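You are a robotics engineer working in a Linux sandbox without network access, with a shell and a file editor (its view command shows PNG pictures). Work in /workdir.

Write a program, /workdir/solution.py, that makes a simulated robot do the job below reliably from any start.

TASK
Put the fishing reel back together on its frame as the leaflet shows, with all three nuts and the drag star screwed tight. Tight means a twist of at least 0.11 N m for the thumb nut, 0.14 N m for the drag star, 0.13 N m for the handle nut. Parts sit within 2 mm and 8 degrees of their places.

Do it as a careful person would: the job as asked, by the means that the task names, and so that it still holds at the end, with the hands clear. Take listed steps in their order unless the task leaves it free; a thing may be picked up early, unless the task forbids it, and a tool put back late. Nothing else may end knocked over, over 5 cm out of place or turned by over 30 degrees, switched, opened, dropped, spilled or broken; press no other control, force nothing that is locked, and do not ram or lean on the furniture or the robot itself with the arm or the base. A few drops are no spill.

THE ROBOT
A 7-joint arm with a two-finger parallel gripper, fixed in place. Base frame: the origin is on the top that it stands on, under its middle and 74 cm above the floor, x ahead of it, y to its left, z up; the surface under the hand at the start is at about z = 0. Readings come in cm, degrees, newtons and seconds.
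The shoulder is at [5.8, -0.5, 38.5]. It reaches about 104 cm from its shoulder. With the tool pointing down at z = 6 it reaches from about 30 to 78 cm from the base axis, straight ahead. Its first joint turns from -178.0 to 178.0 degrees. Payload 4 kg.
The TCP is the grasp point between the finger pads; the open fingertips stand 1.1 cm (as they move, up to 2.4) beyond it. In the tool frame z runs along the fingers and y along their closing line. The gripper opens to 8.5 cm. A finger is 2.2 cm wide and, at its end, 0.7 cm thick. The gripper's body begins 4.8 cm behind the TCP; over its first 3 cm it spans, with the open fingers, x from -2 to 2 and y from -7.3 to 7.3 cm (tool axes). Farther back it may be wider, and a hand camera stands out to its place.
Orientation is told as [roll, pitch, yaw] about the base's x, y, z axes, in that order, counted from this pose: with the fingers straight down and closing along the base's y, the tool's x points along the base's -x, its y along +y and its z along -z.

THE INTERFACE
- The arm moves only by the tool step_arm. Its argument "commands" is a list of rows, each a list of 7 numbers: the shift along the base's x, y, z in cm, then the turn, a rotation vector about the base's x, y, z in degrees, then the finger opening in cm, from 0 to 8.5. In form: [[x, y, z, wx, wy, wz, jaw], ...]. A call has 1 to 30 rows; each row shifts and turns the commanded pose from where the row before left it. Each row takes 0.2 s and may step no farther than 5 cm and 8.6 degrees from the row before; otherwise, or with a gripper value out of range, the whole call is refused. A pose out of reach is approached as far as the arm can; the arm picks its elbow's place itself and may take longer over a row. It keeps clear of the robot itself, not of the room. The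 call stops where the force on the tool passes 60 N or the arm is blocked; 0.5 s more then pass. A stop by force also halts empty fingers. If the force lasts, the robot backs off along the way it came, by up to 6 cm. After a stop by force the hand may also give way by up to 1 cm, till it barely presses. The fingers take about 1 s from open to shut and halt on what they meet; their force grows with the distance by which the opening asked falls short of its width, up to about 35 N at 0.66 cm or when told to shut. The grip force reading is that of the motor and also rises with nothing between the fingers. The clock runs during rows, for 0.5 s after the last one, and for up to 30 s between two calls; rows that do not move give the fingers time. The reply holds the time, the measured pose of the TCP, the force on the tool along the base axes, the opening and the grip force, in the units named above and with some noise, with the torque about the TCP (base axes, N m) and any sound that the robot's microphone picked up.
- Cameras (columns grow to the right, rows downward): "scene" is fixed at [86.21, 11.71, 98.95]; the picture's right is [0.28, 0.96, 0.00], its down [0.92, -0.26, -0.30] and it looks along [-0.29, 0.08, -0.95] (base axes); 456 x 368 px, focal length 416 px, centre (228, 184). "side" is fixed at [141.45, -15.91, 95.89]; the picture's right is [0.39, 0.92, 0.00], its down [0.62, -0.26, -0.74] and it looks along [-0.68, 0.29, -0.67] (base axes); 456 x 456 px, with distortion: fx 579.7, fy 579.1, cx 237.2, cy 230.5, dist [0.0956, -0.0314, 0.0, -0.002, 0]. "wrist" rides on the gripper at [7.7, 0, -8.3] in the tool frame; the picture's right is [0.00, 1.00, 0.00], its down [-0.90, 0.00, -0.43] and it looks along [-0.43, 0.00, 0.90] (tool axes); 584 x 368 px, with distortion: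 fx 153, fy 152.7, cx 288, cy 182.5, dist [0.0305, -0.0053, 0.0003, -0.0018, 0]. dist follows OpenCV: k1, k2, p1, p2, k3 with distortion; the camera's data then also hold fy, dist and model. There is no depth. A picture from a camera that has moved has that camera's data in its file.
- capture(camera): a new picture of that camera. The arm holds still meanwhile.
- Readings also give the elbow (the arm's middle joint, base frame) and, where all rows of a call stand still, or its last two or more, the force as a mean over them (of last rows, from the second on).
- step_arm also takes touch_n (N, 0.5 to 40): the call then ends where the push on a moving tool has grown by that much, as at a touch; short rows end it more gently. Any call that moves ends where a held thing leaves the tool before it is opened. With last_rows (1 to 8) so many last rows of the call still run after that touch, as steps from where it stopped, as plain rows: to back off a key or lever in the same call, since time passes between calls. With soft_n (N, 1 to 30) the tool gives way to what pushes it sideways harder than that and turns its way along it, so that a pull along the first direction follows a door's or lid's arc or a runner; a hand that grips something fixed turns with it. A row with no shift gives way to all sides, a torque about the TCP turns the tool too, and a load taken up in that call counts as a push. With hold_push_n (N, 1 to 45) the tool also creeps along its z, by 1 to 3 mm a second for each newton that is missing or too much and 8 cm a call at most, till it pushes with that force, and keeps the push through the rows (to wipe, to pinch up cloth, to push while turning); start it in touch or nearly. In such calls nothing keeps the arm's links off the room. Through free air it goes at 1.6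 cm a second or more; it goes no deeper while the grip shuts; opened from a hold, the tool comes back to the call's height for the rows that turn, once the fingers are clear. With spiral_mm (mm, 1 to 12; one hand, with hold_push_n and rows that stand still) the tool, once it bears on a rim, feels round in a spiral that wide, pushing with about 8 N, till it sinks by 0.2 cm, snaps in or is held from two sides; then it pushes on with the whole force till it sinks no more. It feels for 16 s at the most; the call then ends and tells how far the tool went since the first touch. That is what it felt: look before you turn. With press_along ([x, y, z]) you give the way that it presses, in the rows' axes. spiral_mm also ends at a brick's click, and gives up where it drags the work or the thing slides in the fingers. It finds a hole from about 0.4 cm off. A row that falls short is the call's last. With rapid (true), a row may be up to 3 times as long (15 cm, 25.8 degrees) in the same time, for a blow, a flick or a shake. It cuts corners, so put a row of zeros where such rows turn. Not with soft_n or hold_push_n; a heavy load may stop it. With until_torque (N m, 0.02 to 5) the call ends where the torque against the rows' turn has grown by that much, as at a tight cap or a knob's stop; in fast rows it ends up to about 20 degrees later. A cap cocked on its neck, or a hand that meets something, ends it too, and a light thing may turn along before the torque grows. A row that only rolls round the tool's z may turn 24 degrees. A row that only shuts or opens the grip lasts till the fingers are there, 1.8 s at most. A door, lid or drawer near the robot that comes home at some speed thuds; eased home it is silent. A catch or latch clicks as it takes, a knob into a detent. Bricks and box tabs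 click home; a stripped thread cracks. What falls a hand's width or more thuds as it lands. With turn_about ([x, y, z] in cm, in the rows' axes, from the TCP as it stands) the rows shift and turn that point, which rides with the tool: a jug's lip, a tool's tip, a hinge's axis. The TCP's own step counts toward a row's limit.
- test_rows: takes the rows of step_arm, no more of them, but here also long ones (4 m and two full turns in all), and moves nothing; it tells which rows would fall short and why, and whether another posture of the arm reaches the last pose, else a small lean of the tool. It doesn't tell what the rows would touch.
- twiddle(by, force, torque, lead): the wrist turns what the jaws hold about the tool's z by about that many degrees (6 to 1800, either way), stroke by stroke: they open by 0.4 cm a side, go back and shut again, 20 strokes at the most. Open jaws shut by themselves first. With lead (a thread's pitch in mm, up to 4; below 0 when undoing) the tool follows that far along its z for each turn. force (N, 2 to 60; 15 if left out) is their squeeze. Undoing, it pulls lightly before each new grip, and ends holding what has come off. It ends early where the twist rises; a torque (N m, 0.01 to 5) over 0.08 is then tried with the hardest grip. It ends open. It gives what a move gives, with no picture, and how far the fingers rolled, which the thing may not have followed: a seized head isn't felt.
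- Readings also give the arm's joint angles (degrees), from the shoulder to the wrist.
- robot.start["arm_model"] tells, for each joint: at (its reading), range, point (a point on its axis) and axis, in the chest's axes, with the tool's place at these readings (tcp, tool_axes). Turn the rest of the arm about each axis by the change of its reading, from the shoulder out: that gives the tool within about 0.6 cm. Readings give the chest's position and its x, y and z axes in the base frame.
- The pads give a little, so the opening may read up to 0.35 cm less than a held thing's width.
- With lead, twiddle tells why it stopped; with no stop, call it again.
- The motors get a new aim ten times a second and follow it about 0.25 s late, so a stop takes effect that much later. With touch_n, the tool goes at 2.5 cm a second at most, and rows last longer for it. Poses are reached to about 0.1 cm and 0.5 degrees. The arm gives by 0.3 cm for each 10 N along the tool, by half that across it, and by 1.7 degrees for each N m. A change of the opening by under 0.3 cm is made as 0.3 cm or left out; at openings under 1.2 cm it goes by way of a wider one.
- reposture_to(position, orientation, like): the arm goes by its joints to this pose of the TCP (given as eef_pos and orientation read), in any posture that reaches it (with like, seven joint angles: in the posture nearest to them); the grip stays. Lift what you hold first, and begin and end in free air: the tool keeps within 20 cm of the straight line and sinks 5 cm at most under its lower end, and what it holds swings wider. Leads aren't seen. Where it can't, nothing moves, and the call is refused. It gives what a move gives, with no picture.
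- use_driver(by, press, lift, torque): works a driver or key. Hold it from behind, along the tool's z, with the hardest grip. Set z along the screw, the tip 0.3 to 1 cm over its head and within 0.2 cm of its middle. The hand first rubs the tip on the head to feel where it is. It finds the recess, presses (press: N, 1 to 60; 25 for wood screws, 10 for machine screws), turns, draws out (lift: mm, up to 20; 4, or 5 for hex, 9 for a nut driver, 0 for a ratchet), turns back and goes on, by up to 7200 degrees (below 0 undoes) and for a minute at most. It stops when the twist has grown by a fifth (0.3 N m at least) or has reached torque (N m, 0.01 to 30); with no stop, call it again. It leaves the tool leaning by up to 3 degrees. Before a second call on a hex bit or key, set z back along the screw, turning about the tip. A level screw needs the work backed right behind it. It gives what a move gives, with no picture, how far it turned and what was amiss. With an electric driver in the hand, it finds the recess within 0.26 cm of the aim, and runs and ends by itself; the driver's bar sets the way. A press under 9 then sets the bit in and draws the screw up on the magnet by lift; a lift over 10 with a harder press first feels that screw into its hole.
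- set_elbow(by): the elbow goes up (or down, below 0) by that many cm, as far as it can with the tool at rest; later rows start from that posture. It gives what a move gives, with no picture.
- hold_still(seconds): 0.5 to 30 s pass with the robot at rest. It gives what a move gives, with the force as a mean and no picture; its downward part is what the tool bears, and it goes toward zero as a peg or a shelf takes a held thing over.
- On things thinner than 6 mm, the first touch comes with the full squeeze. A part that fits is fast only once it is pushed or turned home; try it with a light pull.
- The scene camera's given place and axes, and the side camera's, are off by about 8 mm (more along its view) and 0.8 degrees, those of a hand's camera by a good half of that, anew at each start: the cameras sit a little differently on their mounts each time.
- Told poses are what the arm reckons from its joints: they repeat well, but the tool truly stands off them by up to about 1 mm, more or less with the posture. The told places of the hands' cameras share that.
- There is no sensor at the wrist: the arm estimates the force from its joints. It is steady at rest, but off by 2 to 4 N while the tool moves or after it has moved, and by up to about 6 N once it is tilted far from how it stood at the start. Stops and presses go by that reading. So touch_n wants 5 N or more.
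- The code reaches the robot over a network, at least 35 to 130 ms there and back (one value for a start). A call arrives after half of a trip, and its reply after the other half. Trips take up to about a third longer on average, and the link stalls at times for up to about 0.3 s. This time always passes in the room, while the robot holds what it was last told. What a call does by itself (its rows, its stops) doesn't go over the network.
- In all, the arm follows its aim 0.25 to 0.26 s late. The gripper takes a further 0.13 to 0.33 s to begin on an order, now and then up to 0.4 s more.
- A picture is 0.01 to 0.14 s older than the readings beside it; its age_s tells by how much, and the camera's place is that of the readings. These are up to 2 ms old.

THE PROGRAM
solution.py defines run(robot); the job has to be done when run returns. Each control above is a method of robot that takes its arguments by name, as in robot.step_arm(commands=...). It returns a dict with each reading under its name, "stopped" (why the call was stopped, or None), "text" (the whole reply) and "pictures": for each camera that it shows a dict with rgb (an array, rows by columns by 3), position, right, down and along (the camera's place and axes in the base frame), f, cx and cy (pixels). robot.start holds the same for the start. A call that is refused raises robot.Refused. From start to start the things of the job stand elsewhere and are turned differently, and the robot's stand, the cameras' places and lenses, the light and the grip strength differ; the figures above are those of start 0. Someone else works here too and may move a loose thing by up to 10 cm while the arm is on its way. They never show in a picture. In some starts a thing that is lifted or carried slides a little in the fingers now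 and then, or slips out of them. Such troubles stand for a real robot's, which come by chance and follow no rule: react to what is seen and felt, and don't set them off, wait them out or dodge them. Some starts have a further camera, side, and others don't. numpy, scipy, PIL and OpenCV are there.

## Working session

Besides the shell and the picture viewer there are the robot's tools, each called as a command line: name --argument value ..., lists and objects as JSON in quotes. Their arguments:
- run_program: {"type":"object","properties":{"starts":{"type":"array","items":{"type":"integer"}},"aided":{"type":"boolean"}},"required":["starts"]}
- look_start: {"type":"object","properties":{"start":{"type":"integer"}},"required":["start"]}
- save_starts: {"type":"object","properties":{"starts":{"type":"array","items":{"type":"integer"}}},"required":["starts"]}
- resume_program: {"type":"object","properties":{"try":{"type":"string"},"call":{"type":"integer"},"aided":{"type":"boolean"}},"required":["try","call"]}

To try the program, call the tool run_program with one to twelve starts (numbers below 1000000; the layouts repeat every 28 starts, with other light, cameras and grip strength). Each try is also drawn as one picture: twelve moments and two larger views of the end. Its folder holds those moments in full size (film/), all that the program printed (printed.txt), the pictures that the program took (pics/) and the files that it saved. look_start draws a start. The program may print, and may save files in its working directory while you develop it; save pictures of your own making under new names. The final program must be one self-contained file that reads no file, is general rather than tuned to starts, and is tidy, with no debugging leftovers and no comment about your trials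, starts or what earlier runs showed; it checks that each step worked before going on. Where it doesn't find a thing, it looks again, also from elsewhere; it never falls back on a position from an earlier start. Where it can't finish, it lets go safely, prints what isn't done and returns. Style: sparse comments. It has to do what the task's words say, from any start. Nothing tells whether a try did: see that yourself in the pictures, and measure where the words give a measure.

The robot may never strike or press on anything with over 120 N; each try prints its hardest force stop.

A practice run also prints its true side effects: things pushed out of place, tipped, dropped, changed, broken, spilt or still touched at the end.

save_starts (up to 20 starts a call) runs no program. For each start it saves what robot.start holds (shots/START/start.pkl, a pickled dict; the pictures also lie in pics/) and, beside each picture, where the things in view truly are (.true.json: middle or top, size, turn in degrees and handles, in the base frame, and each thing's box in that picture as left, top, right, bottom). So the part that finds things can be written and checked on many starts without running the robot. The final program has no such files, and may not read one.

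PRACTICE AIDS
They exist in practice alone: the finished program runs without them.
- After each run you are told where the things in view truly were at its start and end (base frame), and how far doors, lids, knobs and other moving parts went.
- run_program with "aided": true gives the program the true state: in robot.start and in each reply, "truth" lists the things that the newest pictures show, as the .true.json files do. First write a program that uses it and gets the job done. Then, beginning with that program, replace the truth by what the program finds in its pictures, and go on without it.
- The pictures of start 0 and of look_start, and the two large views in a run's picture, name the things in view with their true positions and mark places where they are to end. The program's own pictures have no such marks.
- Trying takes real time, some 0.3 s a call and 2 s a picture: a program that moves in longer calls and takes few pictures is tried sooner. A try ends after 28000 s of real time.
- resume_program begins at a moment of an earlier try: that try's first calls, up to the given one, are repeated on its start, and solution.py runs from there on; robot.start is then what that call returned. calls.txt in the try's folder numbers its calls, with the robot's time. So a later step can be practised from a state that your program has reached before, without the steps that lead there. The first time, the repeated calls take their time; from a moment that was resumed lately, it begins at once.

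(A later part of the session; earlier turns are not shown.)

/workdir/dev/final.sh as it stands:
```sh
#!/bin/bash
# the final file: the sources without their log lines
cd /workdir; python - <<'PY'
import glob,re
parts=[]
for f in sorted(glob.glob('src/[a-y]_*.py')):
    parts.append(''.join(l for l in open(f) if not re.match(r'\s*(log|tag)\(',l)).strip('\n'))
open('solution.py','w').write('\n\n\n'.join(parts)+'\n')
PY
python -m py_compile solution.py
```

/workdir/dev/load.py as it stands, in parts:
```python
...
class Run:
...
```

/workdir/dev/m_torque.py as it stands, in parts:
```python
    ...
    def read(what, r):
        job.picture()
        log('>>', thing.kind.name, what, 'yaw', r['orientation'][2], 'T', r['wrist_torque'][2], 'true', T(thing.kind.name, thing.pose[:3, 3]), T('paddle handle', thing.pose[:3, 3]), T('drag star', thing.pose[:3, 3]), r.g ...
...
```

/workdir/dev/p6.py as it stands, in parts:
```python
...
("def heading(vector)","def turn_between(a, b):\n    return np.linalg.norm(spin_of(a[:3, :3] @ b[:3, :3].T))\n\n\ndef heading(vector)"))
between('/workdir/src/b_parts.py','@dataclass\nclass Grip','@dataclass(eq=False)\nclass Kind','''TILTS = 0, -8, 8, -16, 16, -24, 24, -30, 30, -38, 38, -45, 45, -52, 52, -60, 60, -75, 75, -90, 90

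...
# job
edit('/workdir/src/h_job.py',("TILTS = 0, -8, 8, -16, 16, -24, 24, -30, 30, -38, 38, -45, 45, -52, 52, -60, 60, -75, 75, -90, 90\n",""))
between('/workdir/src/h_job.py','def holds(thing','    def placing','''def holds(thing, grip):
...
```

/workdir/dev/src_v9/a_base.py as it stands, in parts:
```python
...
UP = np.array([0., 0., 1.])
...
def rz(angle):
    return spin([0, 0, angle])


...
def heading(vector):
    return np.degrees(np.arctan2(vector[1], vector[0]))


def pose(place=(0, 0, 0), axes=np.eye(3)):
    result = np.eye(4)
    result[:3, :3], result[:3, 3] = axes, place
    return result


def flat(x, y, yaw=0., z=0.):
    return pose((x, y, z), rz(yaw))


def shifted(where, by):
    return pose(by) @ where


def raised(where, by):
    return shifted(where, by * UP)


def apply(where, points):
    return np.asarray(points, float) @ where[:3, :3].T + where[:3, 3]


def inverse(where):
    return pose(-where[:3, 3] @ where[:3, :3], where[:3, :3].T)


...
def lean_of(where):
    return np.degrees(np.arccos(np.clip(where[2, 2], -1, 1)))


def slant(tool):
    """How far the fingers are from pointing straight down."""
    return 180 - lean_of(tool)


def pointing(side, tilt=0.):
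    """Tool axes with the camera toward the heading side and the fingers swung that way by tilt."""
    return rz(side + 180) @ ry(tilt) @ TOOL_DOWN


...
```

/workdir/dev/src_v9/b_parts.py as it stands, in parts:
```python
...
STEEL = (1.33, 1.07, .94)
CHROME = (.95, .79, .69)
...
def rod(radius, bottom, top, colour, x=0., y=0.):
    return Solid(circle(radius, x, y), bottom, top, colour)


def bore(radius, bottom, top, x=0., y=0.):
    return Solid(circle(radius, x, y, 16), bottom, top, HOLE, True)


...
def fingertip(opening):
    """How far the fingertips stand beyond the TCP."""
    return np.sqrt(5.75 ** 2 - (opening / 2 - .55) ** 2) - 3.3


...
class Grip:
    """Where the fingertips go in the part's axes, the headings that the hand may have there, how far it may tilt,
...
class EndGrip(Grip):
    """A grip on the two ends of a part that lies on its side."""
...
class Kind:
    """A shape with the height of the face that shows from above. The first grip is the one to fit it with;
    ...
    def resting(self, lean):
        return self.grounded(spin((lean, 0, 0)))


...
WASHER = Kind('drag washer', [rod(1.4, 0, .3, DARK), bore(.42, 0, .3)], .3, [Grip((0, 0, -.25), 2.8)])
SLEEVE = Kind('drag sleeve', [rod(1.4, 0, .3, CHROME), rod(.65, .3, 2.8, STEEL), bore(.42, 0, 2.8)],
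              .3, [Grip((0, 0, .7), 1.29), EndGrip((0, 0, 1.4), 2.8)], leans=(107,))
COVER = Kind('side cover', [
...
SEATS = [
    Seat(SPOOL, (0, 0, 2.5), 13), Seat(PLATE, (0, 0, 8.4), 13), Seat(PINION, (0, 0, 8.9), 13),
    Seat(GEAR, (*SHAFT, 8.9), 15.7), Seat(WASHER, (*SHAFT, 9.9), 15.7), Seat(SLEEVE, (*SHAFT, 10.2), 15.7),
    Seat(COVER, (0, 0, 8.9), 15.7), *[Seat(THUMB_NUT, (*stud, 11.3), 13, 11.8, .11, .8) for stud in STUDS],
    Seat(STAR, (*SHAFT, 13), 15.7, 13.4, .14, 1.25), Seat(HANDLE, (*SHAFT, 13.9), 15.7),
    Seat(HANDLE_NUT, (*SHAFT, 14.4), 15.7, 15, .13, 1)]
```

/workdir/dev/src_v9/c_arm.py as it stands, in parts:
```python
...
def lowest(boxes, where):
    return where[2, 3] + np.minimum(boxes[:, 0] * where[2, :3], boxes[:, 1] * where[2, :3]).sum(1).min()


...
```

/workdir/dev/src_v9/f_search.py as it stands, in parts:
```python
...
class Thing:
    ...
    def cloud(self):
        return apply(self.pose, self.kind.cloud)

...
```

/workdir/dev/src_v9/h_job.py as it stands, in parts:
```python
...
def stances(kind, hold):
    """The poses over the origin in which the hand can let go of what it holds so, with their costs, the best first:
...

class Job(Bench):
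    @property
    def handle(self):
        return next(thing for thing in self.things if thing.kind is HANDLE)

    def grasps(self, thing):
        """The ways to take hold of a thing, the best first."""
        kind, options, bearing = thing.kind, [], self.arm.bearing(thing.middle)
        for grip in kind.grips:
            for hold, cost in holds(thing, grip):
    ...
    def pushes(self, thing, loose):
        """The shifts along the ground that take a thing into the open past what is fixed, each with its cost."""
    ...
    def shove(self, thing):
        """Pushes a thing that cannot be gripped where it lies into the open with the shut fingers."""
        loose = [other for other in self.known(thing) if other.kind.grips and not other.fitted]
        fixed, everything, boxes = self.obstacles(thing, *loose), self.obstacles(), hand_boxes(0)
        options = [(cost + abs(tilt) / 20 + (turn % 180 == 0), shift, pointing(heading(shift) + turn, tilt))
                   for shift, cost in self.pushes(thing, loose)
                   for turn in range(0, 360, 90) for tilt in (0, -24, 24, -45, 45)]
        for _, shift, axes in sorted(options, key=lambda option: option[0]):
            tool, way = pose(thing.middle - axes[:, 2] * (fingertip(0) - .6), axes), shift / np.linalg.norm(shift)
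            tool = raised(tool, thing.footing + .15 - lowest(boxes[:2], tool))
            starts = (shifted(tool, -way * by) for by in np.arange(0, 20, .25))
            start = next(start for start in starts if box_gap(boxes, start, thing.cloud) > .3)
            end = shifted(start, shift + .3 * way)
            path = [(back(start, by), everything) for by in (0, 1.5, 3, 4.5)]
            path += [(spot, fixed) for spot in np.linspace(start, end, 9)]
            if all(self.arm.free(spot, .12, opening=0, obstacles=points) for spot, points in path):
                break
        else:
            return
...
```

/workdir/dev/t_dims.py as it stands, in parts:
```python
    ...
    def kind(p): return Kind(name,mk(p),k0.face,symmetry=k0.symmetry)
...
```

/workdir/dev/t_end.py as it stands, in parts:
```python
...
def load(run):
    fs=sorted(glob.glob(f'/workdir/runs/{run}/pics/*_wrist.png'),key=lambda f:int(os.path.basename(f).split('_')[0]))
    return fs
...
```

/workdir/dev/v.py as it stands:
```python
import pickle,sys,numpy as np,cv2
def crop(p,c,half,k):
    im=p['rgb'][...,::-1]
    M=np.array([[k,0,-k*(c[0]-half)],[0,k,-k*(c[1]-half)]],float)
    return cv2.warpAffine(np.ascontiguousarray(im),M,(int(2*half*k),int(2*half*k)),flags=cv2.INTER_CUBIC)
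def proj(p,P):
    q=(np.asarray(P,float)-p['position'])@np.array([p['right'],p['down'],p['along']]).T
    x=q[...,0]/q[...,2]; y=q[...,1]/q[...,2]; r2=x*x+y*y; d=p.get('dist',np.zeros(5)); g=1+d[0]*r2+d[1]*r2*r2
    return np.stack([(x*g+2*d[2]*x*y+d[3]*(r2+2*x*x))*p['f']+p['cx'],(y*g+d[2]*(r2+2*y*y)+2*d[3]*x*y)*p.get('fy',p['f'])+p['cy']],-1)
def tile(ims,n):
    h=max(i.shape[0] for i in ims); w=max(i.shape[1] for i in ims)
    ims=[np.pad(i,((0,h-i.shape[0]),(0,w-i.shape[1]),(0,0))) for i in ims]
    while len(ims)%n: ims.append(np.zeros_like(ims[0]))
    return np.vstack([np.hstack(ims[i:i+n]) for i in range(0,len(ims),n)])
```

```bash
cd /workdir; cat src/e_fit.py; grep -n "def fallen_pose" -A45 src/f_search.py; grep -n "def strays" -A40 src/f_search.py; cat dev/load.py
```

```text
# ---------------------------------------------------------------- fitting shapes to pictures

FINE = 4
BLUR = .85
CONTRAST = (np.eye(3) - .55 / 3).astype('f4')      # shadows change lightness, so colour counts for more
SLIDES = [(1, 0, 0, 0, 0, 0), (0, 1, 0, 0, 0, 0)]
RISE = [(0, 0, 1, 0, 0, 0)]
TIPS = [(0, 0, 0, 1, 0, 0), (0, 0, 0, 0, 1, 0)]
TURN = [(0, 0, 0, 0, 0, 1)]


def coverage(view, kind, where, window, blur=BLUR):
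    """For each pixel of the window, the share of the ground and of each colour's level and steep faces."""
    low, size = window
    pixels = ((view.project(apply(where, kind.ends)) - low + .5) * FINE - .5) * 16
    pixels = np.clip(pixels, -2e5, 2e5).round().astype('i4')
    eye, lying, faces = apply(inverse(where), view.place)[2], int(abs(where[2, 2]) < .75), []
    for solid in kind.solids:
        count, label = len(solid.outline), 1 + 2 * kind.colours.index(solid.colour)
        both, pixels = pixels[:2 * count], pixels[2 * count:]
        nearness = -abs(eye - np.clip(eye, solid.bottom, solid.top))
        if not solid.hole:
            faces.append((nearness, 0, label + 1 - lying, cv2.convexHull(both)))
        if nearness:
            faces.append((nearness, 1 + solid.hole, label + lying, both[count:] if eye > solid.top else both[:count]))
    labels = np.zeros(size[::-1] * FINE, 'u1')
    for _, _, label, outline in sorted(faces, key=lambda face: face[:2]):
        cv2.fillConvexPoly(labels, outline, label, shift=4)
    shares = [cv2.resize(cv2.compare(labels, label, cv2.CMP_EQ), tuple(size), interpolation=cv2.INTER_AREA)
              for label in range(len(kind.palette))]
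    return cv2.GaussianBlur(np.dstack(shares).astype('f4') / 255, (0, 0), blur)


def nudged(where, move):
    """The pose shifted, and turned about its own origin."""
    return pose(where[:3, 3] + move[:3], spin(move[3:]) @ where[:3, :3])


def displacement(kind, a, b):
    """How far the points of a thing are apart at most between two of its poses."""
    return np.linalg.norm(apply(a, kind.ends) - apply(b, kind.ends), axis=1).max()


class Patch:
    """The pixels of a view on and round a thing, with the colours that explain them best."""

    def __init__(self, view, kind, where, usable=None, ring=2.5, blur=BLUR):
        self.view, self.kind, self.where, self.blur = view, kind, where, blur
        outline = view.project(apply(where, kind.ends))
        limits = np.array(view.colour.shape[1::-1])
        low = np.clip(np.floor(outline.min(0) - ring - 3), 0, limits - 2).astype(int)
        high = np.clip(np.ceil(outline.max(0) + ring + 3), low + 2, limits).astype(int)
        self.window = low, high - low
        crop = np.s_[low[1]:high[1], low[0]:high[0]]
        shares = coverage(view, kind, where, self.window, blur)
        outside = cv2.distanceTransform((shares[..., 0] > .5).astype('u1'), cv2.DIST_L2, 3)
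        weights = np.clip(ring + 1 - outside, 0, 1) * (view.clear if usable is None else usable)[crop]
        self.chosen = weights > 0
        self.weights, self.shares = weights[self.chosen], shares[self.chosen]
        self.pixels, self.ground = view.colour[crop][self.chosen], view.ground[crop][self.chosen]
        plain = self.pixels - self.shares[:, :1] * (self.ground - 1)
        area = cv2.contourArea(cv2.convexHull(outline.astype('f4')))
        self.seen = (self.weights @ (1 - self.shares[:, 0])) / max((1 - shares[..., 0]).sum(), 1.)
        self.seen *= min(1., cv2.contourArea(cv2.convexHull(np.clip(outline, 0, limits).astype('f4'))) / max(area, 1.))
        self.trust = self.weights
        for _ in range(3):
            weighted = self.shares.T * self.trust
            self.palette = np.linalg.solve(weighted @ self.shares + .5 * np.eye(len(kind.palette)),
                                           weighted @ plain + .5 * kind.palette)
            self.error = (plain - self.shares @ self.palette) @ CONTRAST
            self.trust = self.weights / (1 + (self.error ** 2).sum(1) / .15 ** 2)

    def gain(self):
        """How much better the thing explains the pixels than the bare ground does."""
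        bare, drawn = [np.log1p((error ** 2).sum(1) / .2 ** 2)
                       for error in ((self.pixels - self.ground + 1 - self.palette[0]) @ CONTRAST, self.error)]
        return self.weights @ (bare - drawn)

    def presence(self):
        """The gain for each pixel that the thing covers: near zero where there is only bare ground."""
        return self.gain() / max(self.weights @ (1 - self.shares[:, 0]), 1.)

    def slopes(self, moves):
        """How the pixels change with each move, taken over about a third of a pixel."""
        step = .3 / self.view.scale(self.where[:3, 3])
        sizes = np.array([step if any(move[:3]) else np.degrees(step / self.kind.radius) for move in moves])

        def shares(move):
            return coverage(self.view, self.kind, nudged(self.where, move), self.window, self.blur)[self.chosen]

        change = np.array([(shares(np.multiply(move, size)) - shares(np.multiply(move, -size))) / (2 * size)
                           for move, size in zip(moves, sizes)])
        return (change @ self.palette + change[..., :1] * (self.ground - 1)) @ CONTRAST


def fit(views, kind, where, moves=None, blurs=(BLUR,) * 5, masks=None, stride=.4, **options):
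    """Moves the thing's pose till its drawing agrees with the views."""
    moves = moves or SLIDES + TURN * bool(kind.symmetry or abs(where[2, 2]) < .998)
    for blur in blurs:
        normal, pull = 1e-3 * np.eye(len(moves)), np.zeros(len(moves))
        for view, mask in zip(views, masks or [None] * len(views)):
            patch = Patch(view, kind, where, mask, blur=blur, **options)
            slopes = patch.slopes(moves)
            normal += np.einsum('apc,p,bpc->ab', slopes, patch.trust, slopes)
            pull += np.einsum('apc,p,pc->a', slopes, patch.trust, patch.error)
        move = 1.4 * np.linalg.solve(normal, pull) @ moves
        length = np.linalg.norm(move[:3]) + np.radians(np.linalg.norm(move[3:])) * kind.radius
        where = nudged(where, move * min(1, stride / max(length, 1e-9)))
        if length < .004 and blur == blurs[-1]:
            break
    return where


def misfit(view, kind, where):
    """The mean disagreement of the picture with the thing in its usual colours, from zero to one."""
    patch = Patch(view, kind, where)
    gaps = ((shades(patch.pixels) - shades(patch.shares @ kind.palette)) / (.5, .25, .12)) ** 2
    return 1 - patch.weights @ np.exp(-.5 * gaps.sum(1)) / max(patch.weights.sum(), 1.)


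def calibrate(views, frame):
    """The hand camera's mounting error and the frame's pose, from the marks on the frame."""
    mount, sightings = np.zeros(6), []
    guesses = [fit([view], FRAME, frame, blurs=(2.5, 2.5, 2, 1.5, 1.2, 1, 1, 1)) for view in views]
    place = np.r_[frame[:2, 3], heading(frame[:3, 0])]

    def errors(values):
        return np.concatenate([view.correct(values[:6]).project(apply(flat(*values[6:]), mark)) - pixel
                               for view, mark, pixel in sightings] + [values[:6] * .02])

    for _ in range(2):
        sightings.clear()
        for (view, guess), (kind, mark) in itertools.product(zip(views, guesses), MARKS):
            start = guess @ pose(mark)
            found = fit([view], kind, start, blurs=(1.3,) + (BLUR,) * 5, ring=2)
            if apart(found, start) < .4 and Patch(view, kind, found).seen > .9:
                sightings.append((view, mark, view.project(found[:3, 3])))
        if len(sightings) < 3 * len(views):
            raise Trouble('too few marks of the frame were seen')
        result = least_squares(errors, np.r_[mount, place], loss='cauchy', f_scale=.3)
        mount, place = result.x[:6], result.x[6:]
        guesses = [flat(*place)] * len(views)
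    if np.median(abs(errors(result.x))) > .4:
        raise Trouble('the marks of the frame do not agree')
    frame = min((flat(*place[:2], place[2] + half) for half in (0, 180)),
                key=lambda where: sum(misfit(view, FRAME, where) for view in views))
    return mount, frame


def spot_leaflet(views, frame):
    """The pose of the leaflet: paper within its sheet's outline and none just outside of it."""
    def border(inset):
        across, up = np.linspace(inset - 21, 21 - inset, 15), np.linspace(inset, 30 - inset, 11)
        return np.vstack([sheet_points(across, up[[0, -1], None]), sheet_points(across[[0, -1], None], up)])

    papers = [(likeness(shades(view.colour), PAPER, (.45, .13, .06)) - .3) * view.clear for view in views]
    points = np.vstack([border(.5), sheet_points(np.linspace(-18, 18, 9)[:, None], np.linspace(3, 27, 6)), border(-.7)])
    signs = np.r_[np.ones(len(points) - len(border(0))), -np.ones(len(border(0)))]

    def best(xs, ys, yaws):
        offsets = np.array(list(itertools.product(xs, ys, [0])), float)[:, None]
        scores = [sum(view.sample(paper, apply(frame, points @ rz(yaw).T + offsets)) @ signs
                      for view, paper in zip(views, papers)) for yaw in yaws]
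        yaw, offset = np.unravel_index(np.argmax(scores), np.shape(scores))
        return *offsets[offset, 0, :2], yaws[yaw]

    rough = best(np.arange(-24, 25, 2), np.arange(16, 48, 1.5), np.arange(-45, 46, 5))
    return frame @ flat(*best(*[middle + np.arange(-5, 6) * step for middle, step in zip(rough, (.4, .3, 1))]))

262:def fallen_pose(views, kind, place, priors):
263-    """The pose of a thing with its middle near that place, and whether it is askew: at none of the priors and not
264-    resting on the bare table."""
265-    masks, anyhow = in_sight(views, place[2]), SLIDES + RISE + TIPS + TURN
266-
267-    def merit(where):
268-        return max(0, gain(views, masks, kind, where)) * rating(views, masks, kind, where) * (1 + .05 * where[2, 2])
269-
270-    def refined(guesses, moves):
271-        guesses = ranked(views, masks, kind, guesses)
272-        for keep, blurs, stride in ((16, (3, 3, 2.5, 2, 1.5), .3 * kind.radius + .2), (5, (1.5, 1.5, 1.2, 1, 1), .6),
273-                                    (2, (BLUR,) * 6, .4)):
274-            guesses = sorted((fit(views, kind, guess, moves, blurs, masks, stride, ring=blurs[0] + 2)
275-                              for guess in guesses[:keep]), key=merit, reverse=True)
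276-        return guesses[0]
277-
278-    rests = [flat(*place[:2], yaw) @ kind.resting(lean)
279-             for lean in (0, *(kind.leans or [90])) for yaw in kind.yaws(lean, 30)]
280-    grounded = refined(priors + rests, SLIDES + TURN)
281-    perched = refined([centred(kind, rest[:3, :3], place) for rest in rests], SLIDES + RISE + TURN)
282-    tumbled = [centred(kind, axes, place) for axes in Rotation.random(40 + kind.symmetry, random_state=0).as_matrix()]
283-    rough = max(refined([grounded, perched], anyhow), refined(tumbled, anyhow), key=merit)
284-    leaning = refined([centred(kind, rough[:3, :3] @ rz(turn) @ ry(flip), kind.centre(rough))
285-                       for turn in kind.yaws(0, 45) for flip in (0, 180)], anyhow)
286-    best = np.argmax([1.12 * merit(grounded), 1.05 * merit(perched), merit(leaning)])
287-    log('fallen', kind.name, place, *[(kind.centre(w), round(lean_of(w)), round(merit(w))) for w in (grounded, perched, leaning)], best)
288-    return (grounded, perched, leaning)[best], best > 0
238:def strays(views, kind, middle, half, supports, count=2):
239-    """The places on the table or the supports at which the views show the thing's colours, not the ground's."""
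240-    step = max(.4, half / 60)
241-    places = np.stack([grid(middle, half, step, z) for z in np.arange(.3, 17, step)])
242-    sums, weights = np.log(.1) * .4, .4
243-    for view in views:
244-        alike = np.max([likeness(shades(view.colour), colour, (.6, .25, .13)) for colour in kind.colours], 0)
245-        image = np.dstack([cv2.blur(alike * view.strangeness(), (3, 3)), view.clear, view.heights]).astype('f4')
246-        signs, clear, heights = np.moveaxis([view.sample(image, layer) for layer in places], -1, 0)
247-        weight = clear * (heights < places[..., 2]) * np.minimum(worth(view, places), 1)
248-        sums, weights = sums + weight * np.log(signs + .1), weights + weight
249-    scores, found = gaussian_filter(np.exp(sums / weights) - .1, kind.radius / step / 2, mode='constant'), []
250-    scores *= np.minimum(KDTree(supports).query(places, distance_upper_bound=9)[0], places[..., 2]) < kind.radius + 1
251-    while len(found) < count and scores.max() > .04:
252-        log('stray', kind.name, places.reshape(-1, 3)[scores.argmax()], scores.max())
253-        found.append(places.reshape(-1, 3)[scores.argmax()])
254-        scores[np.linalg.norm(places - found[-1], axis=-1) < kind.radius + 1.5] = 0
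255-    return found
256-
257-
258-def centred(kind, axes, place):
259-    return pose(place - kind.centre(pose(axes=axes)), axes)
260-
261-
262-def fallen_pose(views, kind, place, priors):
263-    """The pose of a thing with its middle near that place, and whether it is askew: at none of the priors and not
264-    resting on the bare table."""
265-    masks, anyhow = in_sight(views, place[2]), SLIDES + RISE + TIPS + TURN
266-
267-    def merit(where):
268-        return max(0, gain(views, masks, kind, where)) * rating(views, masks, kind, where) * (1 + .05 * where[2, 2])
269-
270-    def refined(guesses, moves):
271-        guesses = ranked(views, masks, kind, guesses)
272-        for keep, blurs, stride in ((16, (3, 3, 2.5, 2, 1.5), .3 * kind.radius + .2), (5, (1.5, 1.5, 1.2, 1, 1), .6),
273-                                    (2, (BLUR,) * 6, .4)):
274-            guesses = sorted((fit(views, kind, guess, moves, blurs, masks, stride, ring=blurs[0] + 2)
275-                              for guess in guesses[:keep]), key=merit, reverse=True)
276-        return guesses[0]
277-
278-    rests = [flat(*place[:2], yaw) @ kind.resting(lean)
import sys,pickle,json,time,glob,os
for f in sorted(glob.glob('/workdir/src/[a-y]_*.py')): exec(compile(open(f).read(),f,'exec'))
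sys.path.insert(0,'/workdir/dev')
from v import tile
np.set_printoptions(precision=3,suppress=True,linewidth=180)
def start(i): return pickle.load(open(f'/workdir/shots/{i}/start.pkl','rb'))
class Fake:
    def __init__(s,i): s.start=start(i)
def tool_of(r): return pose(r['eef_pos'],Rotation.from_euler('xyz',r['orientation'],degrees=True).as_matrix()@TOOL_DOWN)
def bgr(c): return np.ascontiguousarray(np.clip(c*np.array([112,138,148]),0,255).astype('u1')[...,::-1])
def zoom(v,c,half,k,img=None):
    im=bgr(v.colour if img is None else img); M=np.array([[k,0,-k*(c[0]-half)],[0,k,-k*(c[1]-half)]],float)
    return cv2.warpAffine(im,M,(int(2*half*k),int(2*half*k)),flags=cv2.INTER_CUBIC),lambda uv:((uv-(np.array(c)-half))*k)
def poly(im,pts,col=(0,255,0)): cv2.polylines(im,[(np.asarray(pts)*16).round().astype('i4')],True,col,1,cv2.LINE_AA,4)
def log(*a): print(*a)
def tag(*a): pass
KINDS={k.name: k for k in (SPOOL, PLATE, PINION, GEAR, WASHER, SLEEVE, COVER, THUMB_NUT, STAR, HANDLE, HANDLE_NUT, BLOCK, PEG)}
def true_pose(t):
    w = flat(*t['centre'][:2], t['yaw'], t['foot_top_z'][0])
    return w @ flat(0, .4) if t['name'] in ('bridge plate','side cover') else w
class Run:
        d=pickle.load(open(f'/workdir/runs/{path}/rec.pkl','rb')); s.rec=d['rec']; s.start=d['start']; s.x=d['extra']; s.path=path
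        s.lens=inverse(tool_of(s.start))@View(s.start['pictures']['wrist']).told
    def view(s,i):
        r=s.rec[i]; p=dict(r['pic']); p['rgb']=cv2.imdecode(p['rgb'],1)
        v=View(p,s.x.get('mount',np.zeros(6)),s.lens,r['width']); v.truth=r['truth']; v.tags=r.get('tags',[]); v.index=i
        return v
    def tagged(s,t,name=None): return [i for i,r in enumerate(s.rec) if any(g[0]==t and (name is None or g[1]==name) for g in r.get('tags',[]))]
DATA=[f'012_start{i}' for i in (0,2,3,4,7,9,11,16,22,24,26,27)]

D13=[f'013_start{i}' for i in (1,5,6,8,10,12,13,14,15,17,19,26)]
def truth_of(v,k,near):
    ts=[t for t in v.truth or [] if t['name']==k.name]
    if not ts: return None
    t=min(ts,key=lambda t:np.linalg.norm(true_pose(t)[:3,3]-near[:3,3])); return true_pose(t),t
D14=[f'014_start{i}' for i in (1,8,11,12,19,20,21,23,25,18,3,7)]
```

```bash
cd /workdir; export OMP_NUM_THREADS=1; rm -f pics/m.png; python -c "
import cv2,numpy as np
ims=[cv2.imread(f'runs/037_start250/pics/{i}_wrist.png') for i in (303,307,312,314,316,318)]
cv2.imwrite('pics/m.png',np.vstack([np.hstack(ims[:2]),np.hstack(ims[2:4]),np.hstack(ims[4:])]))
"; cat dev/t_shove.py; ls runs/037_start251; cat runs/037_start251/printed.txt | head -30; cat runs/037_start251/pics/286_wrist.json | head -c 900
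```

```text
exec(open('/workdir/dev/load.py').read())
class F:
    def __init__(s,st): s.start=st
class Done(Exception): pass
def log(*a):
    if a[0]=='SHOVE': raise Done(a)
r=Run('019_start102'); job=Job(F(r.start)); job.frame=r.x['frame']; job.leaflet=r.x['leaflet']
for t,s in zip(job.things[:2],SEATS): t.pose=job.frame@pose(s.place); t.fitted=True
job.things[7].pose=flat(47.59,21.91); job.things[5].pose=flat(57.26,21.71); job.things[3].pose=flat(39.74,29.54)
p=job.things[2]; p.pose=flat(49.14,21.13,-29.5)@PINION.resting(90)
t0=time.time(); print(len(job.grasps(p)),time.time()-t0)
try: job.shove(p); print('none')
except Done as e: print(e,time.time()-t0)
rng=np.random.default_rng(0); import collections; C=collections.Counter()
for n in range(150):
    i=rng.choice([2,3,4,5,7,9,11]); 
    for k,(t,s) in enumerate(zip(job.things,SEATS)): t.pose=job.frame@pose(s.place) if k<i else None; t.fitted=k<i
    p=job.things[i]; lean=rng.choice((0,*p.kind.leans)); onboard=rng.random()<.35
    fixed=KDTree(job.obstacles())
    while True:
        xy=rng.uniform(-1,1,2)*(11,9); inside=abs(xy[0])<8 and abs(xy[1])<5.7
        if inside!=onboard or np.hypot(*xy)<4.6: continue
        p.pose=job.frame@flat(*xy,rng.uniform(0,360),2.*onboard)@p.kind.resting(lean); p.askew=onboard
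        c=p.cloud; c=c[c[:,2]>2.4] if onboard else c
        if onboard and len(c)==0: break
        l=apply(inverse(job.frame),p.cloud)
        if not onboard and ((abs(l[:,0])<8)&(abs(l[:,1])<5.7)&(l[:,2]<2)).any(): continue
        if .15<fixed.query(c)[0].min()<(9 if onboard else .8): break
    t0=time.time(); res='grasp'
    if not job.grasps(p):
        try: job.shove(p); res='NONE'
        except Done as e: res='shove'; print(p.kind.name,lean,xy.round(1),onboard,e.args[0][4:],round(time.time()-t0,1))
        if res=='NONE': print('NONE',p.kind.name,lean,xy.round(1),onboard,round(time.time()-t0,1))
    C[onboard,res]+=1
print(C)
calls.txt
film
film.png
pics
printed.txt
solution.py
The bridge plate slipped out of the fingers; looking for it.
Trying again, as the bridge plate slid in the fingers.
The drag sleeve slipped out of the fingers; looking for it.
Trying again, as there is no way to take hold of the drag sleeve.
Trying again, as the grip missed the drag sleeve.
Trying again, as there is no way to take hold of the drag sleeve.
Trying again, as there is no way to take hold of the drag sleeve.
Trying again, as there is no way to take hold of the drag sleeve.
Trying again, as there is no way to take hold of the drag sleeve.
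Trying again, as there is no way to take hold of the drag sleeve.
Trying again, as there is no way to take hold of the drag sleeve.
Trying again, as there is no way to take hold of the drag sleeve.
Trying again, as there is no way to take hold of the drag sleeve.
Trying again, as there is no way to take hold of the drag sleeve.
Stopped: there is no way to take hold of the drag sleeve. Not done: drag sleeve, side cover, thumb nut, thumb nut, drag star, paddle handle, handle nut.
{"position": [79.75, 18.26, 18.26], "right": [0.2375, -0.9714, 0.0043], "down": [-0.8768, -0.2125, 0.4314], "along": [-0.4181, -0.1062, -0.9022], "f": 153.0, "cx": 288.0, "cy": 182.5, "fy": 152.7, "dist": [0.0305, -0.0053, 0.0003, -0.0018, 0], "model": "radial", "age_s": 0.115}
```

View /workdir/pics/m.png

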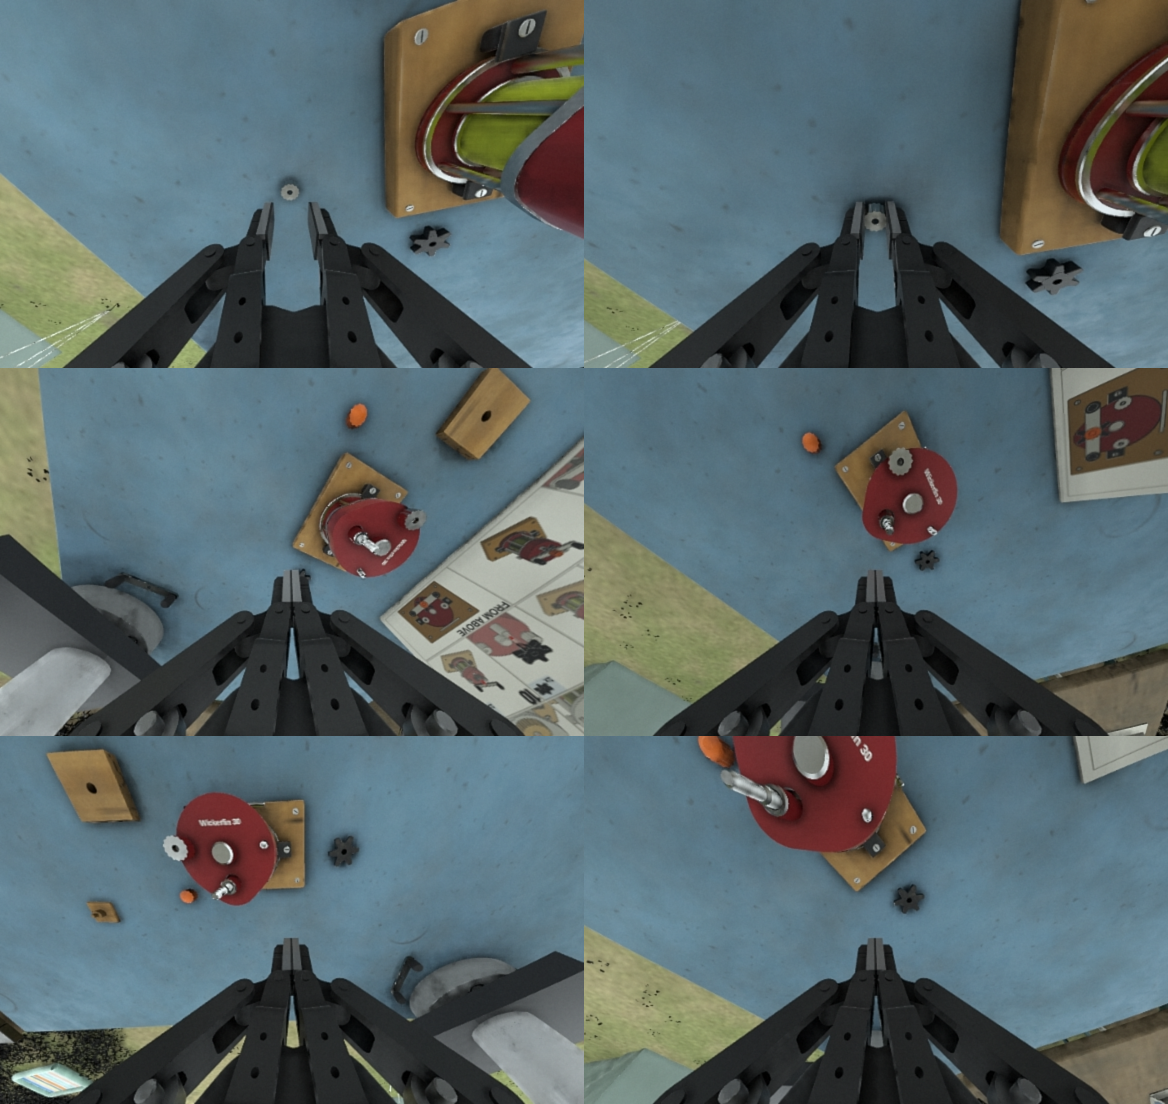

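```bash
cd /workdir; export OMP_NUM_THREADS=1; nproc; cat > dev/t_leaning.py <<'E'
exec(open('/workdir/dev/load.py').read())
import collections
class F:
    def __init__(s,st): s.start=st
class Done(Exception): pass
def log(*a):
    if a[0]=='SHOVE': raise Done(a)
r=Run('019_start102'); job=Job(F(r.start)); job.frame=r.x['frame']; job.leaflet=None
seed=int(sys.argv[1]); rng=np.random.default_rng(seed); C=collections.Counter()
for n in range(int(sys.argv[2])):
    i=5 if n%2==0 else rng.choice([2,3,4,7,9,11])
    for k,(t,s) in enumerate(zip(job.things,SEATS)): t.pose=job.frame@pose(s.place) if k<i else None; t.fitted=k<i
    reach=rng.choice([45,60,72,76]); 
    while True:
        b=rng.uniform(-40,60); at=job.arm.shoulder*(1,1,0)+rz(b)@(reach,0,0)
        if np.linalg.norm(at-job.frame[:3,3])>22: break
    yaw=rng.uniform(0,360); p=job.things[i]; p.askew=True; p.misses=()
    lean=rng.choice([150,145,155]) if i==5 else rng.choice([35,145])
    w=pose(at)@flat(0,0,yaw)@p.kind.resting(lean); p.pose=w
    way=(w[:3,2]*(1,1,0))*(1 if lean<90 else -1); way/=np.linalg.norm(way)
    if i in (3,4,9): way=-way
    for d in np.arange(8,2,-.05):
        job.things[12].pose=pose(at+way*d,rz(heading(way)))
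        l=apply(inverse(job.things[12].pose),p.cloud)
        if ((abs(l[:,:2])<3.55).all(1)&(l[:,2]<1.45)).any(): break
    t0=time.time(); g=job.grasps(p); res='grasp'
    extra=''
    if g: extra=(round(g[0].width,2),round(slant(p.pose@g[0].hold)),round(lean_of(stances(p.kind,g[0].hold)[0][1])))
    try: job.shove(p); sh='NONE'
    except Done as e: sh='shove'
    print(p.kind.name,lean,reach,'grasp' if g else '-',extra,sh,round(time.time()-t0,1),flush=True)
    C[i==5,bool(g),sh]+=1
print(C)
E
for s in 1 2; do timeout 100 python dev/t_leaning.py $s 10 > /tmp/l$s.txt 2>&1 & done; wait; cat /tmp/l1.txt /tmp/l2.txt; grep -n "class Thing" -A45 src/*.py | cut -d- -f3- | head -60
```

```text
1
drag sleeve 145 60 grasp (1.29, 55, 106) NONE 4.6
drag star 35 76 -  NONE 7.2
drag sleeve 150 76 -  NONE 3.2
pinion 145 76 -  NONE 2.3
drag sleeve 155 60 -  NONE 4.0
handle nut 145 45 grasp (2.07, 19, 104) shove 1.8
drag sleeve 150 60 grasp (1.29, 60, 106) NONE 4.1
handle nut 145 72 grasp (2.07, 19, 104) shove 1.7
drag sleeve 150 72 -  NONE 3.7
main gear 145 45 -  NONE 3.9
Counter({(np.False_, False, 'NONE'): 3, (True, False, 'NONE'): 3, (True, True, 'NONE'): 2, (np.False_, True, 'shove'): 2})
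drag sleeve 150 76 grasp (1.29, 60, 106) NONE 4.4
drag washer 145 45 -  NONE 4.3
drag sleeve 155 60 -  NONE 5.3
drag star 35 76 -  NONE 9.4
drag sleeve 145 60 -  NONE 5.5
thumb nut 145 72 grasp (1.74, 55, 90) NONE 4.3
drag sleeve 145 60 -  NONE 6.8
drag star 35 72 grasp (4.5, 3, 0) NONE 9.6
drag sleeve 155 60 -  NONE 5.0
drag star 35 72 grasp (4.5, 3, 0) NONE 10.0
Counter({(True, False, 'NONE'): 4, (np.False_, True, 'NONE'): 3, (np.False_, False, 'NONE'): 2, (True, True, 'NONE'): 1})
src/f_search.py:9:class Thing:
    kind: Kind
    pose: np.ndarray = None
    fitted: bool = False
    doubt: int = SURE
    askew: bool = False
    retaken: int = 0
    last_seen: np.ndarray = None
    facing: tuple = (0, 0, 1)       # where its top pointed when it was let go
    misses: tuple = ()      # tool poses with which it was not got hold of
    duds: tuple = ()        # poses in which it only seemed to be there

    @property
    def middle(self):
        """The place on the ground under its middle."""
        return apply(self.pose, self.kind.middle(self.pose[2, 2] > .7)) * (1, 1, 0)

    @property
    def footing(self):
        """The height of what it lies on."""
        return max(0, self.cloud[:, 2].min()) if self.askew else 0.

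    @property
    def cloud(self):
        return apply(self.pose, self.kind.cloud)

    @property
    def pieces(self):
        return [apply(self.pose, solid.ends) for solid in self.kind.solids if not solid.hole]


def masked(view, pieces, thing=None):
    """One where neither the hand nor any of these convex pieces is seen, except those behind the thing."""
    mask = np.ones_like(view.clear)
    for piece in pieces:
        view.cover(mask, piece)
    if thing is not None:
        front = np.zeros_like(mask)
        for piece in thing.pieces:
            view.cover(front, piece, 1)
        reach = np.linalg.norm(thing.pose[:2, 3] - view.place[:2])
        for piece in pieces:
            if np.linalg.norm(piece[:, :2] - view.place[:2], axis=1).min() < reach:
                view.cover(front, piece)
        mask = np.maximum(mask, front)
    return view.clear * cv2.erode(mask, np.ones((3, 3), 'u1'))
```

```bash
cd /workdir; export OMP_NUM_THREADS=1; python - <<'E'
p='src/h_job.py'; s=open(p).read()
old=s[s.index("        options = [(cost + abs(tilt) / 20 + (turn % 180 == 0), shift"):s.index("            starts = (shifted(tool, -way * by)")]
new='''        options = [(cost + extra + abs(tilt) / 20 + (turn % 180 == 0), shift, at, pointing(heading(shift) + turn, tilt))
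                   for shift, cost in self.pushes(thing, loose) for at, extra in contacts(thing, shift)
                   for turn in range(0, 360, 90) for tilt in (0, -24, 24, -45, 45)]
        for _, shift, at, axes in sorted(options, key=lambda option: option[0]):
            tool, way = pose(at - axes[:, 2] * (fingertip(0) - .6), axes), shift / np.linalg.norm(shift)
            tool = raised(tool, at[2] - lowest(boxes[:2], tool))
'''
s=s.replace(old,new)
s=s.replace('''class Job(Bench):
''','''def contacts(thing, shift):
    """Where the fingertips may meet a thing to push it, with the costs: at its foot, off its middle or at its top."""
    foot, aside = thing.middle + UP * (thing.footing + .15), rz(heading(shift))[:, 1] * .8
    top = thing.cloud[thing.cloud[:, 2].argmax()] - .4 * UP
    return [(foot, 0), (foot + aside, 4), (foot - aside, 4)] + [(top, 5)] * int(top[2] > foot[2] + .5)


class Job(Bench):
''')
open(p,'w').write(s)
p='src/b_parts.py'; s=open(p).read()
old='''SLEEVE = Kind('drag sleeve', [rod(1.4, 0, .3, CHROME), rod(.65, .3, 2.8, STEEL), bore(.42, 0, 2.8)],
              .3, [Grip((0, 0, .7), 1.29), EndGrip((0, 0, 1.4), 2.8)], leans=(107,))'''
new='''SLEEVE = Kind('drag sleeve', [rod(1.4, 0, .3, CHROME), rod(.65, .3, 2.8, STEEL), bore(.42, 0, 2.8)], .3,
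              [Grip((0, 0, .7), 1.29), Grip((0, 0, .8), 2.8, under=True), EndGrip((0, 0, 1.4), 2.8)], leans=(107,))'''
assert old in s
open(p,'w').write(s.replace(old,new))
E
sed -i "s/except Done as e: sh='shove'/except Done as e: sh='shove'; extra=(extra,e.args[0][4].round(1),round(e.args[0][5]))/" dev/t_leaning.py
for s in 1 2; do timeout 130 python dev/t_leaning.py $s 10 > /tmp/l$s.txt 2>&1 ; done; cat /tmp/l1.txt /tmp/l2.txt
```

```text
drag sleeve 145 60 grasp ((2.8, 19, 104), array([ 3. , -5.2,  0. ]), 0) shove 5.3
drag star 35 76 - ('', array([-7.1,  7.1,  0. ]), 24) shove 2.3
drag sleeve 150 76 grasp ((2.8, 7, 105), array([-6.9,  4. ,  0. ]), 24) shove 2.5
pinion 145 76 - ('', array([-5. ,  8.7,  0. ]), 24) shove 0.7
drag sleeve 155 60 grasp ((2.8, 9, 104), array([4.2, 4.2, 0. ]), 0) shove 5.5
handle nut 145 45 grasp ((2.07, 19, 104), array([2.6, 9.7, 0. ]), 0) shove 1.5
drag sleeve 150 60 grasp ((2.8, 14, 104), array([3. , 5.2, 0. ]), 0) shove 4.9
handle nut 145 72 grasp ((2.07, 19, 104), array([ 2.1, -7.7,  0. ]), 0) shove 1.5
drag sleeve 150 72 grasp ((2.8, 14, 104), array([-9.7,  2.6,  0. ]), 24) shove 3.1
main gear 145 45 - ('', array([-1.6, -5.8,  0. ]), 0) shove 2.1
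Counter({(True, True, 'shove'): 5, (np.False_, False, 'shove'): 3, (np.False_, True, 'shove'): 2})
drag sleeve 150 76 grasp ((2.8, 15, 105), array([-5.8, -1.6,  0. ]), 24) shove 3.5
drag washer 145 45 - ('', array([8.7, 5. , 0. ]), 0) shove 3.4
drag sleeve 155 60 grasp ((2.8, 9, 104), array([4.2, 4.2, 0. ]), 0) shove 5.6
drag star 35 76 - ('', array([-6.9, -4. ,  0. ]), 24) shove 2.8
drag sleeve 145 60 grasp ((2.8, 19, 104), array([5.8, 1.6, 0. ]), 0) shove 5.0
thumb nut 145 72 grasp ((1.74, 55, 90), array([-3.9, -1. ,  0. ]), 24) shove 2.3
drag sleeve 145 60 grasp ((2.8, 19, 104), array([3. , 5.2, 0. ]), 0) shove 6.6
drag star 35 72 grasp ((4.5, 3, 0), array([5. , 8.7, 0. ]), 0) shove 1.6
drag sleeve 155 60 grasp ((2.8, 9, 104), array([1.6, 5.8, 0. ]), 0) shove 6.4
drag star 35 72 grasp ((4.5, 3, 0), array([-8.7,  5. ,  0. ]), 0) shove 1.0
Counter({(True, True, 'shove'): 5, (np.False_, True, 'shove'): 3, (np.False_, False, 'shove'): 2})
```

```bash
cd /workdir; export OMP_NUM_THREADS=1; cat > /tmp/t.py <<'E'
exec(open('/workdir/dev/load.py').read())
class F:
    def __init__(s,st): s.start=st
r=Run('019_start102'); job=Job(F(r.start)); job.frame=r.x['frame']; job.leaflet=None
for k,(t,s) in enumerate(zip(job.things,SEATS)): t.pose=job.frame@pose(s.place) if k<5 else None; t.fitted=k<5
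p=job.things[5]
for reach in (32,50,68,77):
  for lean,yaw in ((0,0),(107,0),(107,90),(107,200)):
    p.pose=pose(job.arm.shoulder*(1,1,0)+rz(-15)@(reach,0,0))@flat(0,0,yaw)@p.kind.resting(lean)
    t0=time.time(); g=job.grasps(p)
    print(reach,lean,yaw,[(x.width,x.direct,round(slant(x.hold))) for x in g[:2]],round(time.time()-t0,1))
E
python /tmp/t.py; dev/final.sh; awk 'length>120' solution.py | wc -l; python -c "import solution"; diff dev/solution_037.py solution.py; cp solution.py dev/solution_038.py; rm -rf dev/src_v10; cp -r src dev/src_v10
```

```text
32 0 0 [(1.29, True, 0), (1.29, True, 0)] 0.6
32 107 0 [(1.29, np.False_, 52), (1.29, np.False_, 52)] 0.5
32 107 90 [(1.29, np.False_, 60), (1.29, np.False_, 60)] 0.5
32 107 200 [(1.29, np.False_, 52), (1.29, np.False_, 52)] 0.5
50 0 0 [(1.29, True, 0), (1.29, True, 0)] 0.5
50 107 0 [(1.29, np.False_, 52), (1.29, np.False_, 52)] 0.4
50 107 90 [(1.29, np.False_, 75), (1.29, np.False_, 75)] 0.5
50 107 200 [(1.29, np.False_, 60), (1.29, np.False_, 60)] 0.4
0
286,287c286,287
< SLEEVE = Kind('drag sleeve', [rod(1.4, 0, .3, CHROME), rod(.65, .3, 2.8, STEEL), bore(.42, 0, 2.8)],
<               .3, [Grip((0, 0, .7), 1.29), EndGrip((0, 0, 1.4), 2.8)], leans=(107,))
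---
> SLEEVE = Kind('drag sleeve', [rod(1.4, 0, .3, CHROME), rod(.65, .3, 2.8, STEEL), bore(.42, 0, 2.8)], .3,
>               [Grip((0, 0, .7), 1.29), Grip((0, 0, .8), 2.8, under=True), EndGrip((0, 0, 1.4), 2.8)], leans=(107,))
1500a1501,1507
> def contacts(thing, shift):
>     """Where the fingertips may meet a thing to push it, with the costs: at its foot, off its middle or at its top."""
>     foot, aside = thing.middle + UP * (thing.footing + .15), rz(heading(shift))[:, 1] * .8
>     top = thing.cloud[thing.cloud[:, 2].argmax()] - .4 * UP
>     return [(foot, 0), (foot + aside, 4), (foot - aside, 4)] + [(top, 5)] * int(top[2] > foot[2] + .5)
> 
> 
1592,1593c1599,1600
<         options = [(cost + abs(tilt) / 20 + (turn % 180 == 0), shift, pointing(heading(shift) + turn, tilt))
<                    for shift, cost in self.pushes(thing, loose)
---
>         options = [(cost + extra + abs(tilt) / 20 + (turn % 180 == 0), shift, at, pointing(heading(shift) + turn, tilt))
>                    for shift, cost in self.pushes(thing, loose) for at, extra in contacts(thing, shift)
1595,1597c1602,1604
<         for _, shift, axes in sorted(options, key=lambda option: option[0]):
<             tool, way = pose(thing.middle - axes[:, 2] * (fingertip(0) - .6), axes), shift / np.linalg.norm(shift)
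<             tool = raised(tool, thing.footing + .15 - lowest(boxes[:2], tool))
---
>         for _, shift, at, axes in sorted(options, key=lambda option: option[0]):
>             tool, way = pose(at - axes[:, 2] * (fingertip(0) - .6), axes), shift / np.linalg.norm(shift)
>             tool = raised(tool, at[2] - lowest(boxes[:2], tool))
Traceback (most recent call last):
  File "/tmp/t.py", line 10, in <module>
    t0=time.time(); g=job.grasps(p)
                      ~~~~~~~~~~^^^
  File "/workdir/src/h_job.py", line 89, in grasps
    if all(self.arm.free(tool, .12, opening=grasp.opening, obstacles=nearby) for tool in path[::3]):
       ~~~^^^^^^^^^^^^^^^^^^^^^^^^^^^^^^^^^^^^^^^^^^^^^^^^^^^^^^^^^^^^^^^^^^^^^^^^^^^^^^^^^^^^^^^^^
  File "/workdir/src/h_job.py", line 89, in <genexpr>
    if all(self.arm.free(tool, .12, opening=grasp.opening, obstacles=nearby) for tool in path[::3]):
           ~~~~~~~~~~~~~^^^^^^^^^^^^^^^^^^^^^^^^^^^^^^^^^^^^^^^^^^^^^^^^^^^^
  File "/workdir/src/c_arm.py", line 147, in free
    return joints is not None and self.clearance(tool, elbow=self.skeleton(joints)[0], **hand) >= margin
                                  ~~~~~~~~~~~~~~^^^^^^^^^^^^^^^^^^^^^^^^^^^^^^^^^^^^^^^^^^^^^^
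  File "/workdir/src/c_arm.py", line 142, in clearance
    gaps += [segment_gap(points, wrist, elbow) - 6, wrist[2] - 6]
             ~~~~~~~~~~~^^^^^^^^^^^^^^^^^^^^^^
  File "/workdir/src/c_arm.py", line 28, in segment_gap
    return np.linalg.norm(points - a - share[:, None] * (b - a), axis=1).min()
           ~~~~~~~~~~~~~~~~~~~~~~~~~~~~~~~~~~~~~~~~~~~~~~~~~~~~~~~~~~~~~~~~~^^
    return umr_minimum(a, axis, None, out, keepdims, initial, where)
ValueError: zero-size array to reduction operation minimum which has no identity
```

```bash
cd /workdir; export OMP_NUM_THREADS=1; sed -i 's/return np.linalg.norm(points - a - share\[:, None\] \* (b - a), axis=1).min()$/return np.linalg.norm(points - a - share[:, None] * (b - a), axis=1).min(initial=99.)/' src/c_arm.py; python /tmp/t.py; dev/final.sh; awk 'length>120' solution.py | wc -l; python -c "import solution"; grep -n "initial=99" solution.py; grep -n "log(\|tag(\|open(\|_tb" solution.py; cp solution.py dev/solution_038.py; rm -rf dev/src_v10; cp -r src dev/src_v10
```

```text
32 0 0 [(1.29, True, 0), (1.29, True, 0)] 0.5
32 107 0 [(1.29, np.False_, 52), (1.29, np.False_, 52)] 0.5
32 107 90 [(1.29, np.False_, 60), (1.29, np.False_, 60)] 0.5
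32 107 200 [(1.29, np.False_, 52), (1.29, np.False_, 52)] 0.5
50 0 0 [(1.29, True, 0), (1.29, True, 0)] 0.5
50 107 0 [(1.29, np.False_, 52), (1.29, np.False_, 52)] 0.5
50 107 90 [(1.29, np.False_, 75), (1.29, np.False_, 75)] 0.6
50 107 200 [(1.29, np.False_, 60), (1.29, np.False_, 60)] 0.5
68 0 0 [(1.29, True, 0), (1.29, True, 0)] 0.5
68 107 0 [(1.29, np.False_, 90), (1.29, np.False_, 90)] 1.0
68 107 90 [(2.8, False, 142), (2.8, False, 142)] 1.1
68 107 200 [(1.29, np.False_, 52), (1.29, np.False_, 52)] 0.5
77 0 0 [(1.29, True, 8), (1.29, True, 16)] 0.5
77 107 0 [(1.29, np.False_, 90), (1.29, np.False_, 90)] 0.9
77 107 90 [(2.8, False, 142), (2.8, False, 135)] 1.1
77 107 200 [(1.29, np.False_, 52), (1.29, np.False_, 52)] 0.5
0
377:    return np.linalg.norm(points - a - share[:, None] * (b - a), axis=1).min(initial=99.)
657:    r, g, b = np.moveaxis(np.log(np.maximum(colour, 0) + .03) - .03, -1, 0)
1172:    sums, weights = np.log(.1) * .4, .4
1178:        sums, weights = sums + weight * np.log(signs + .1), weights + weight
```

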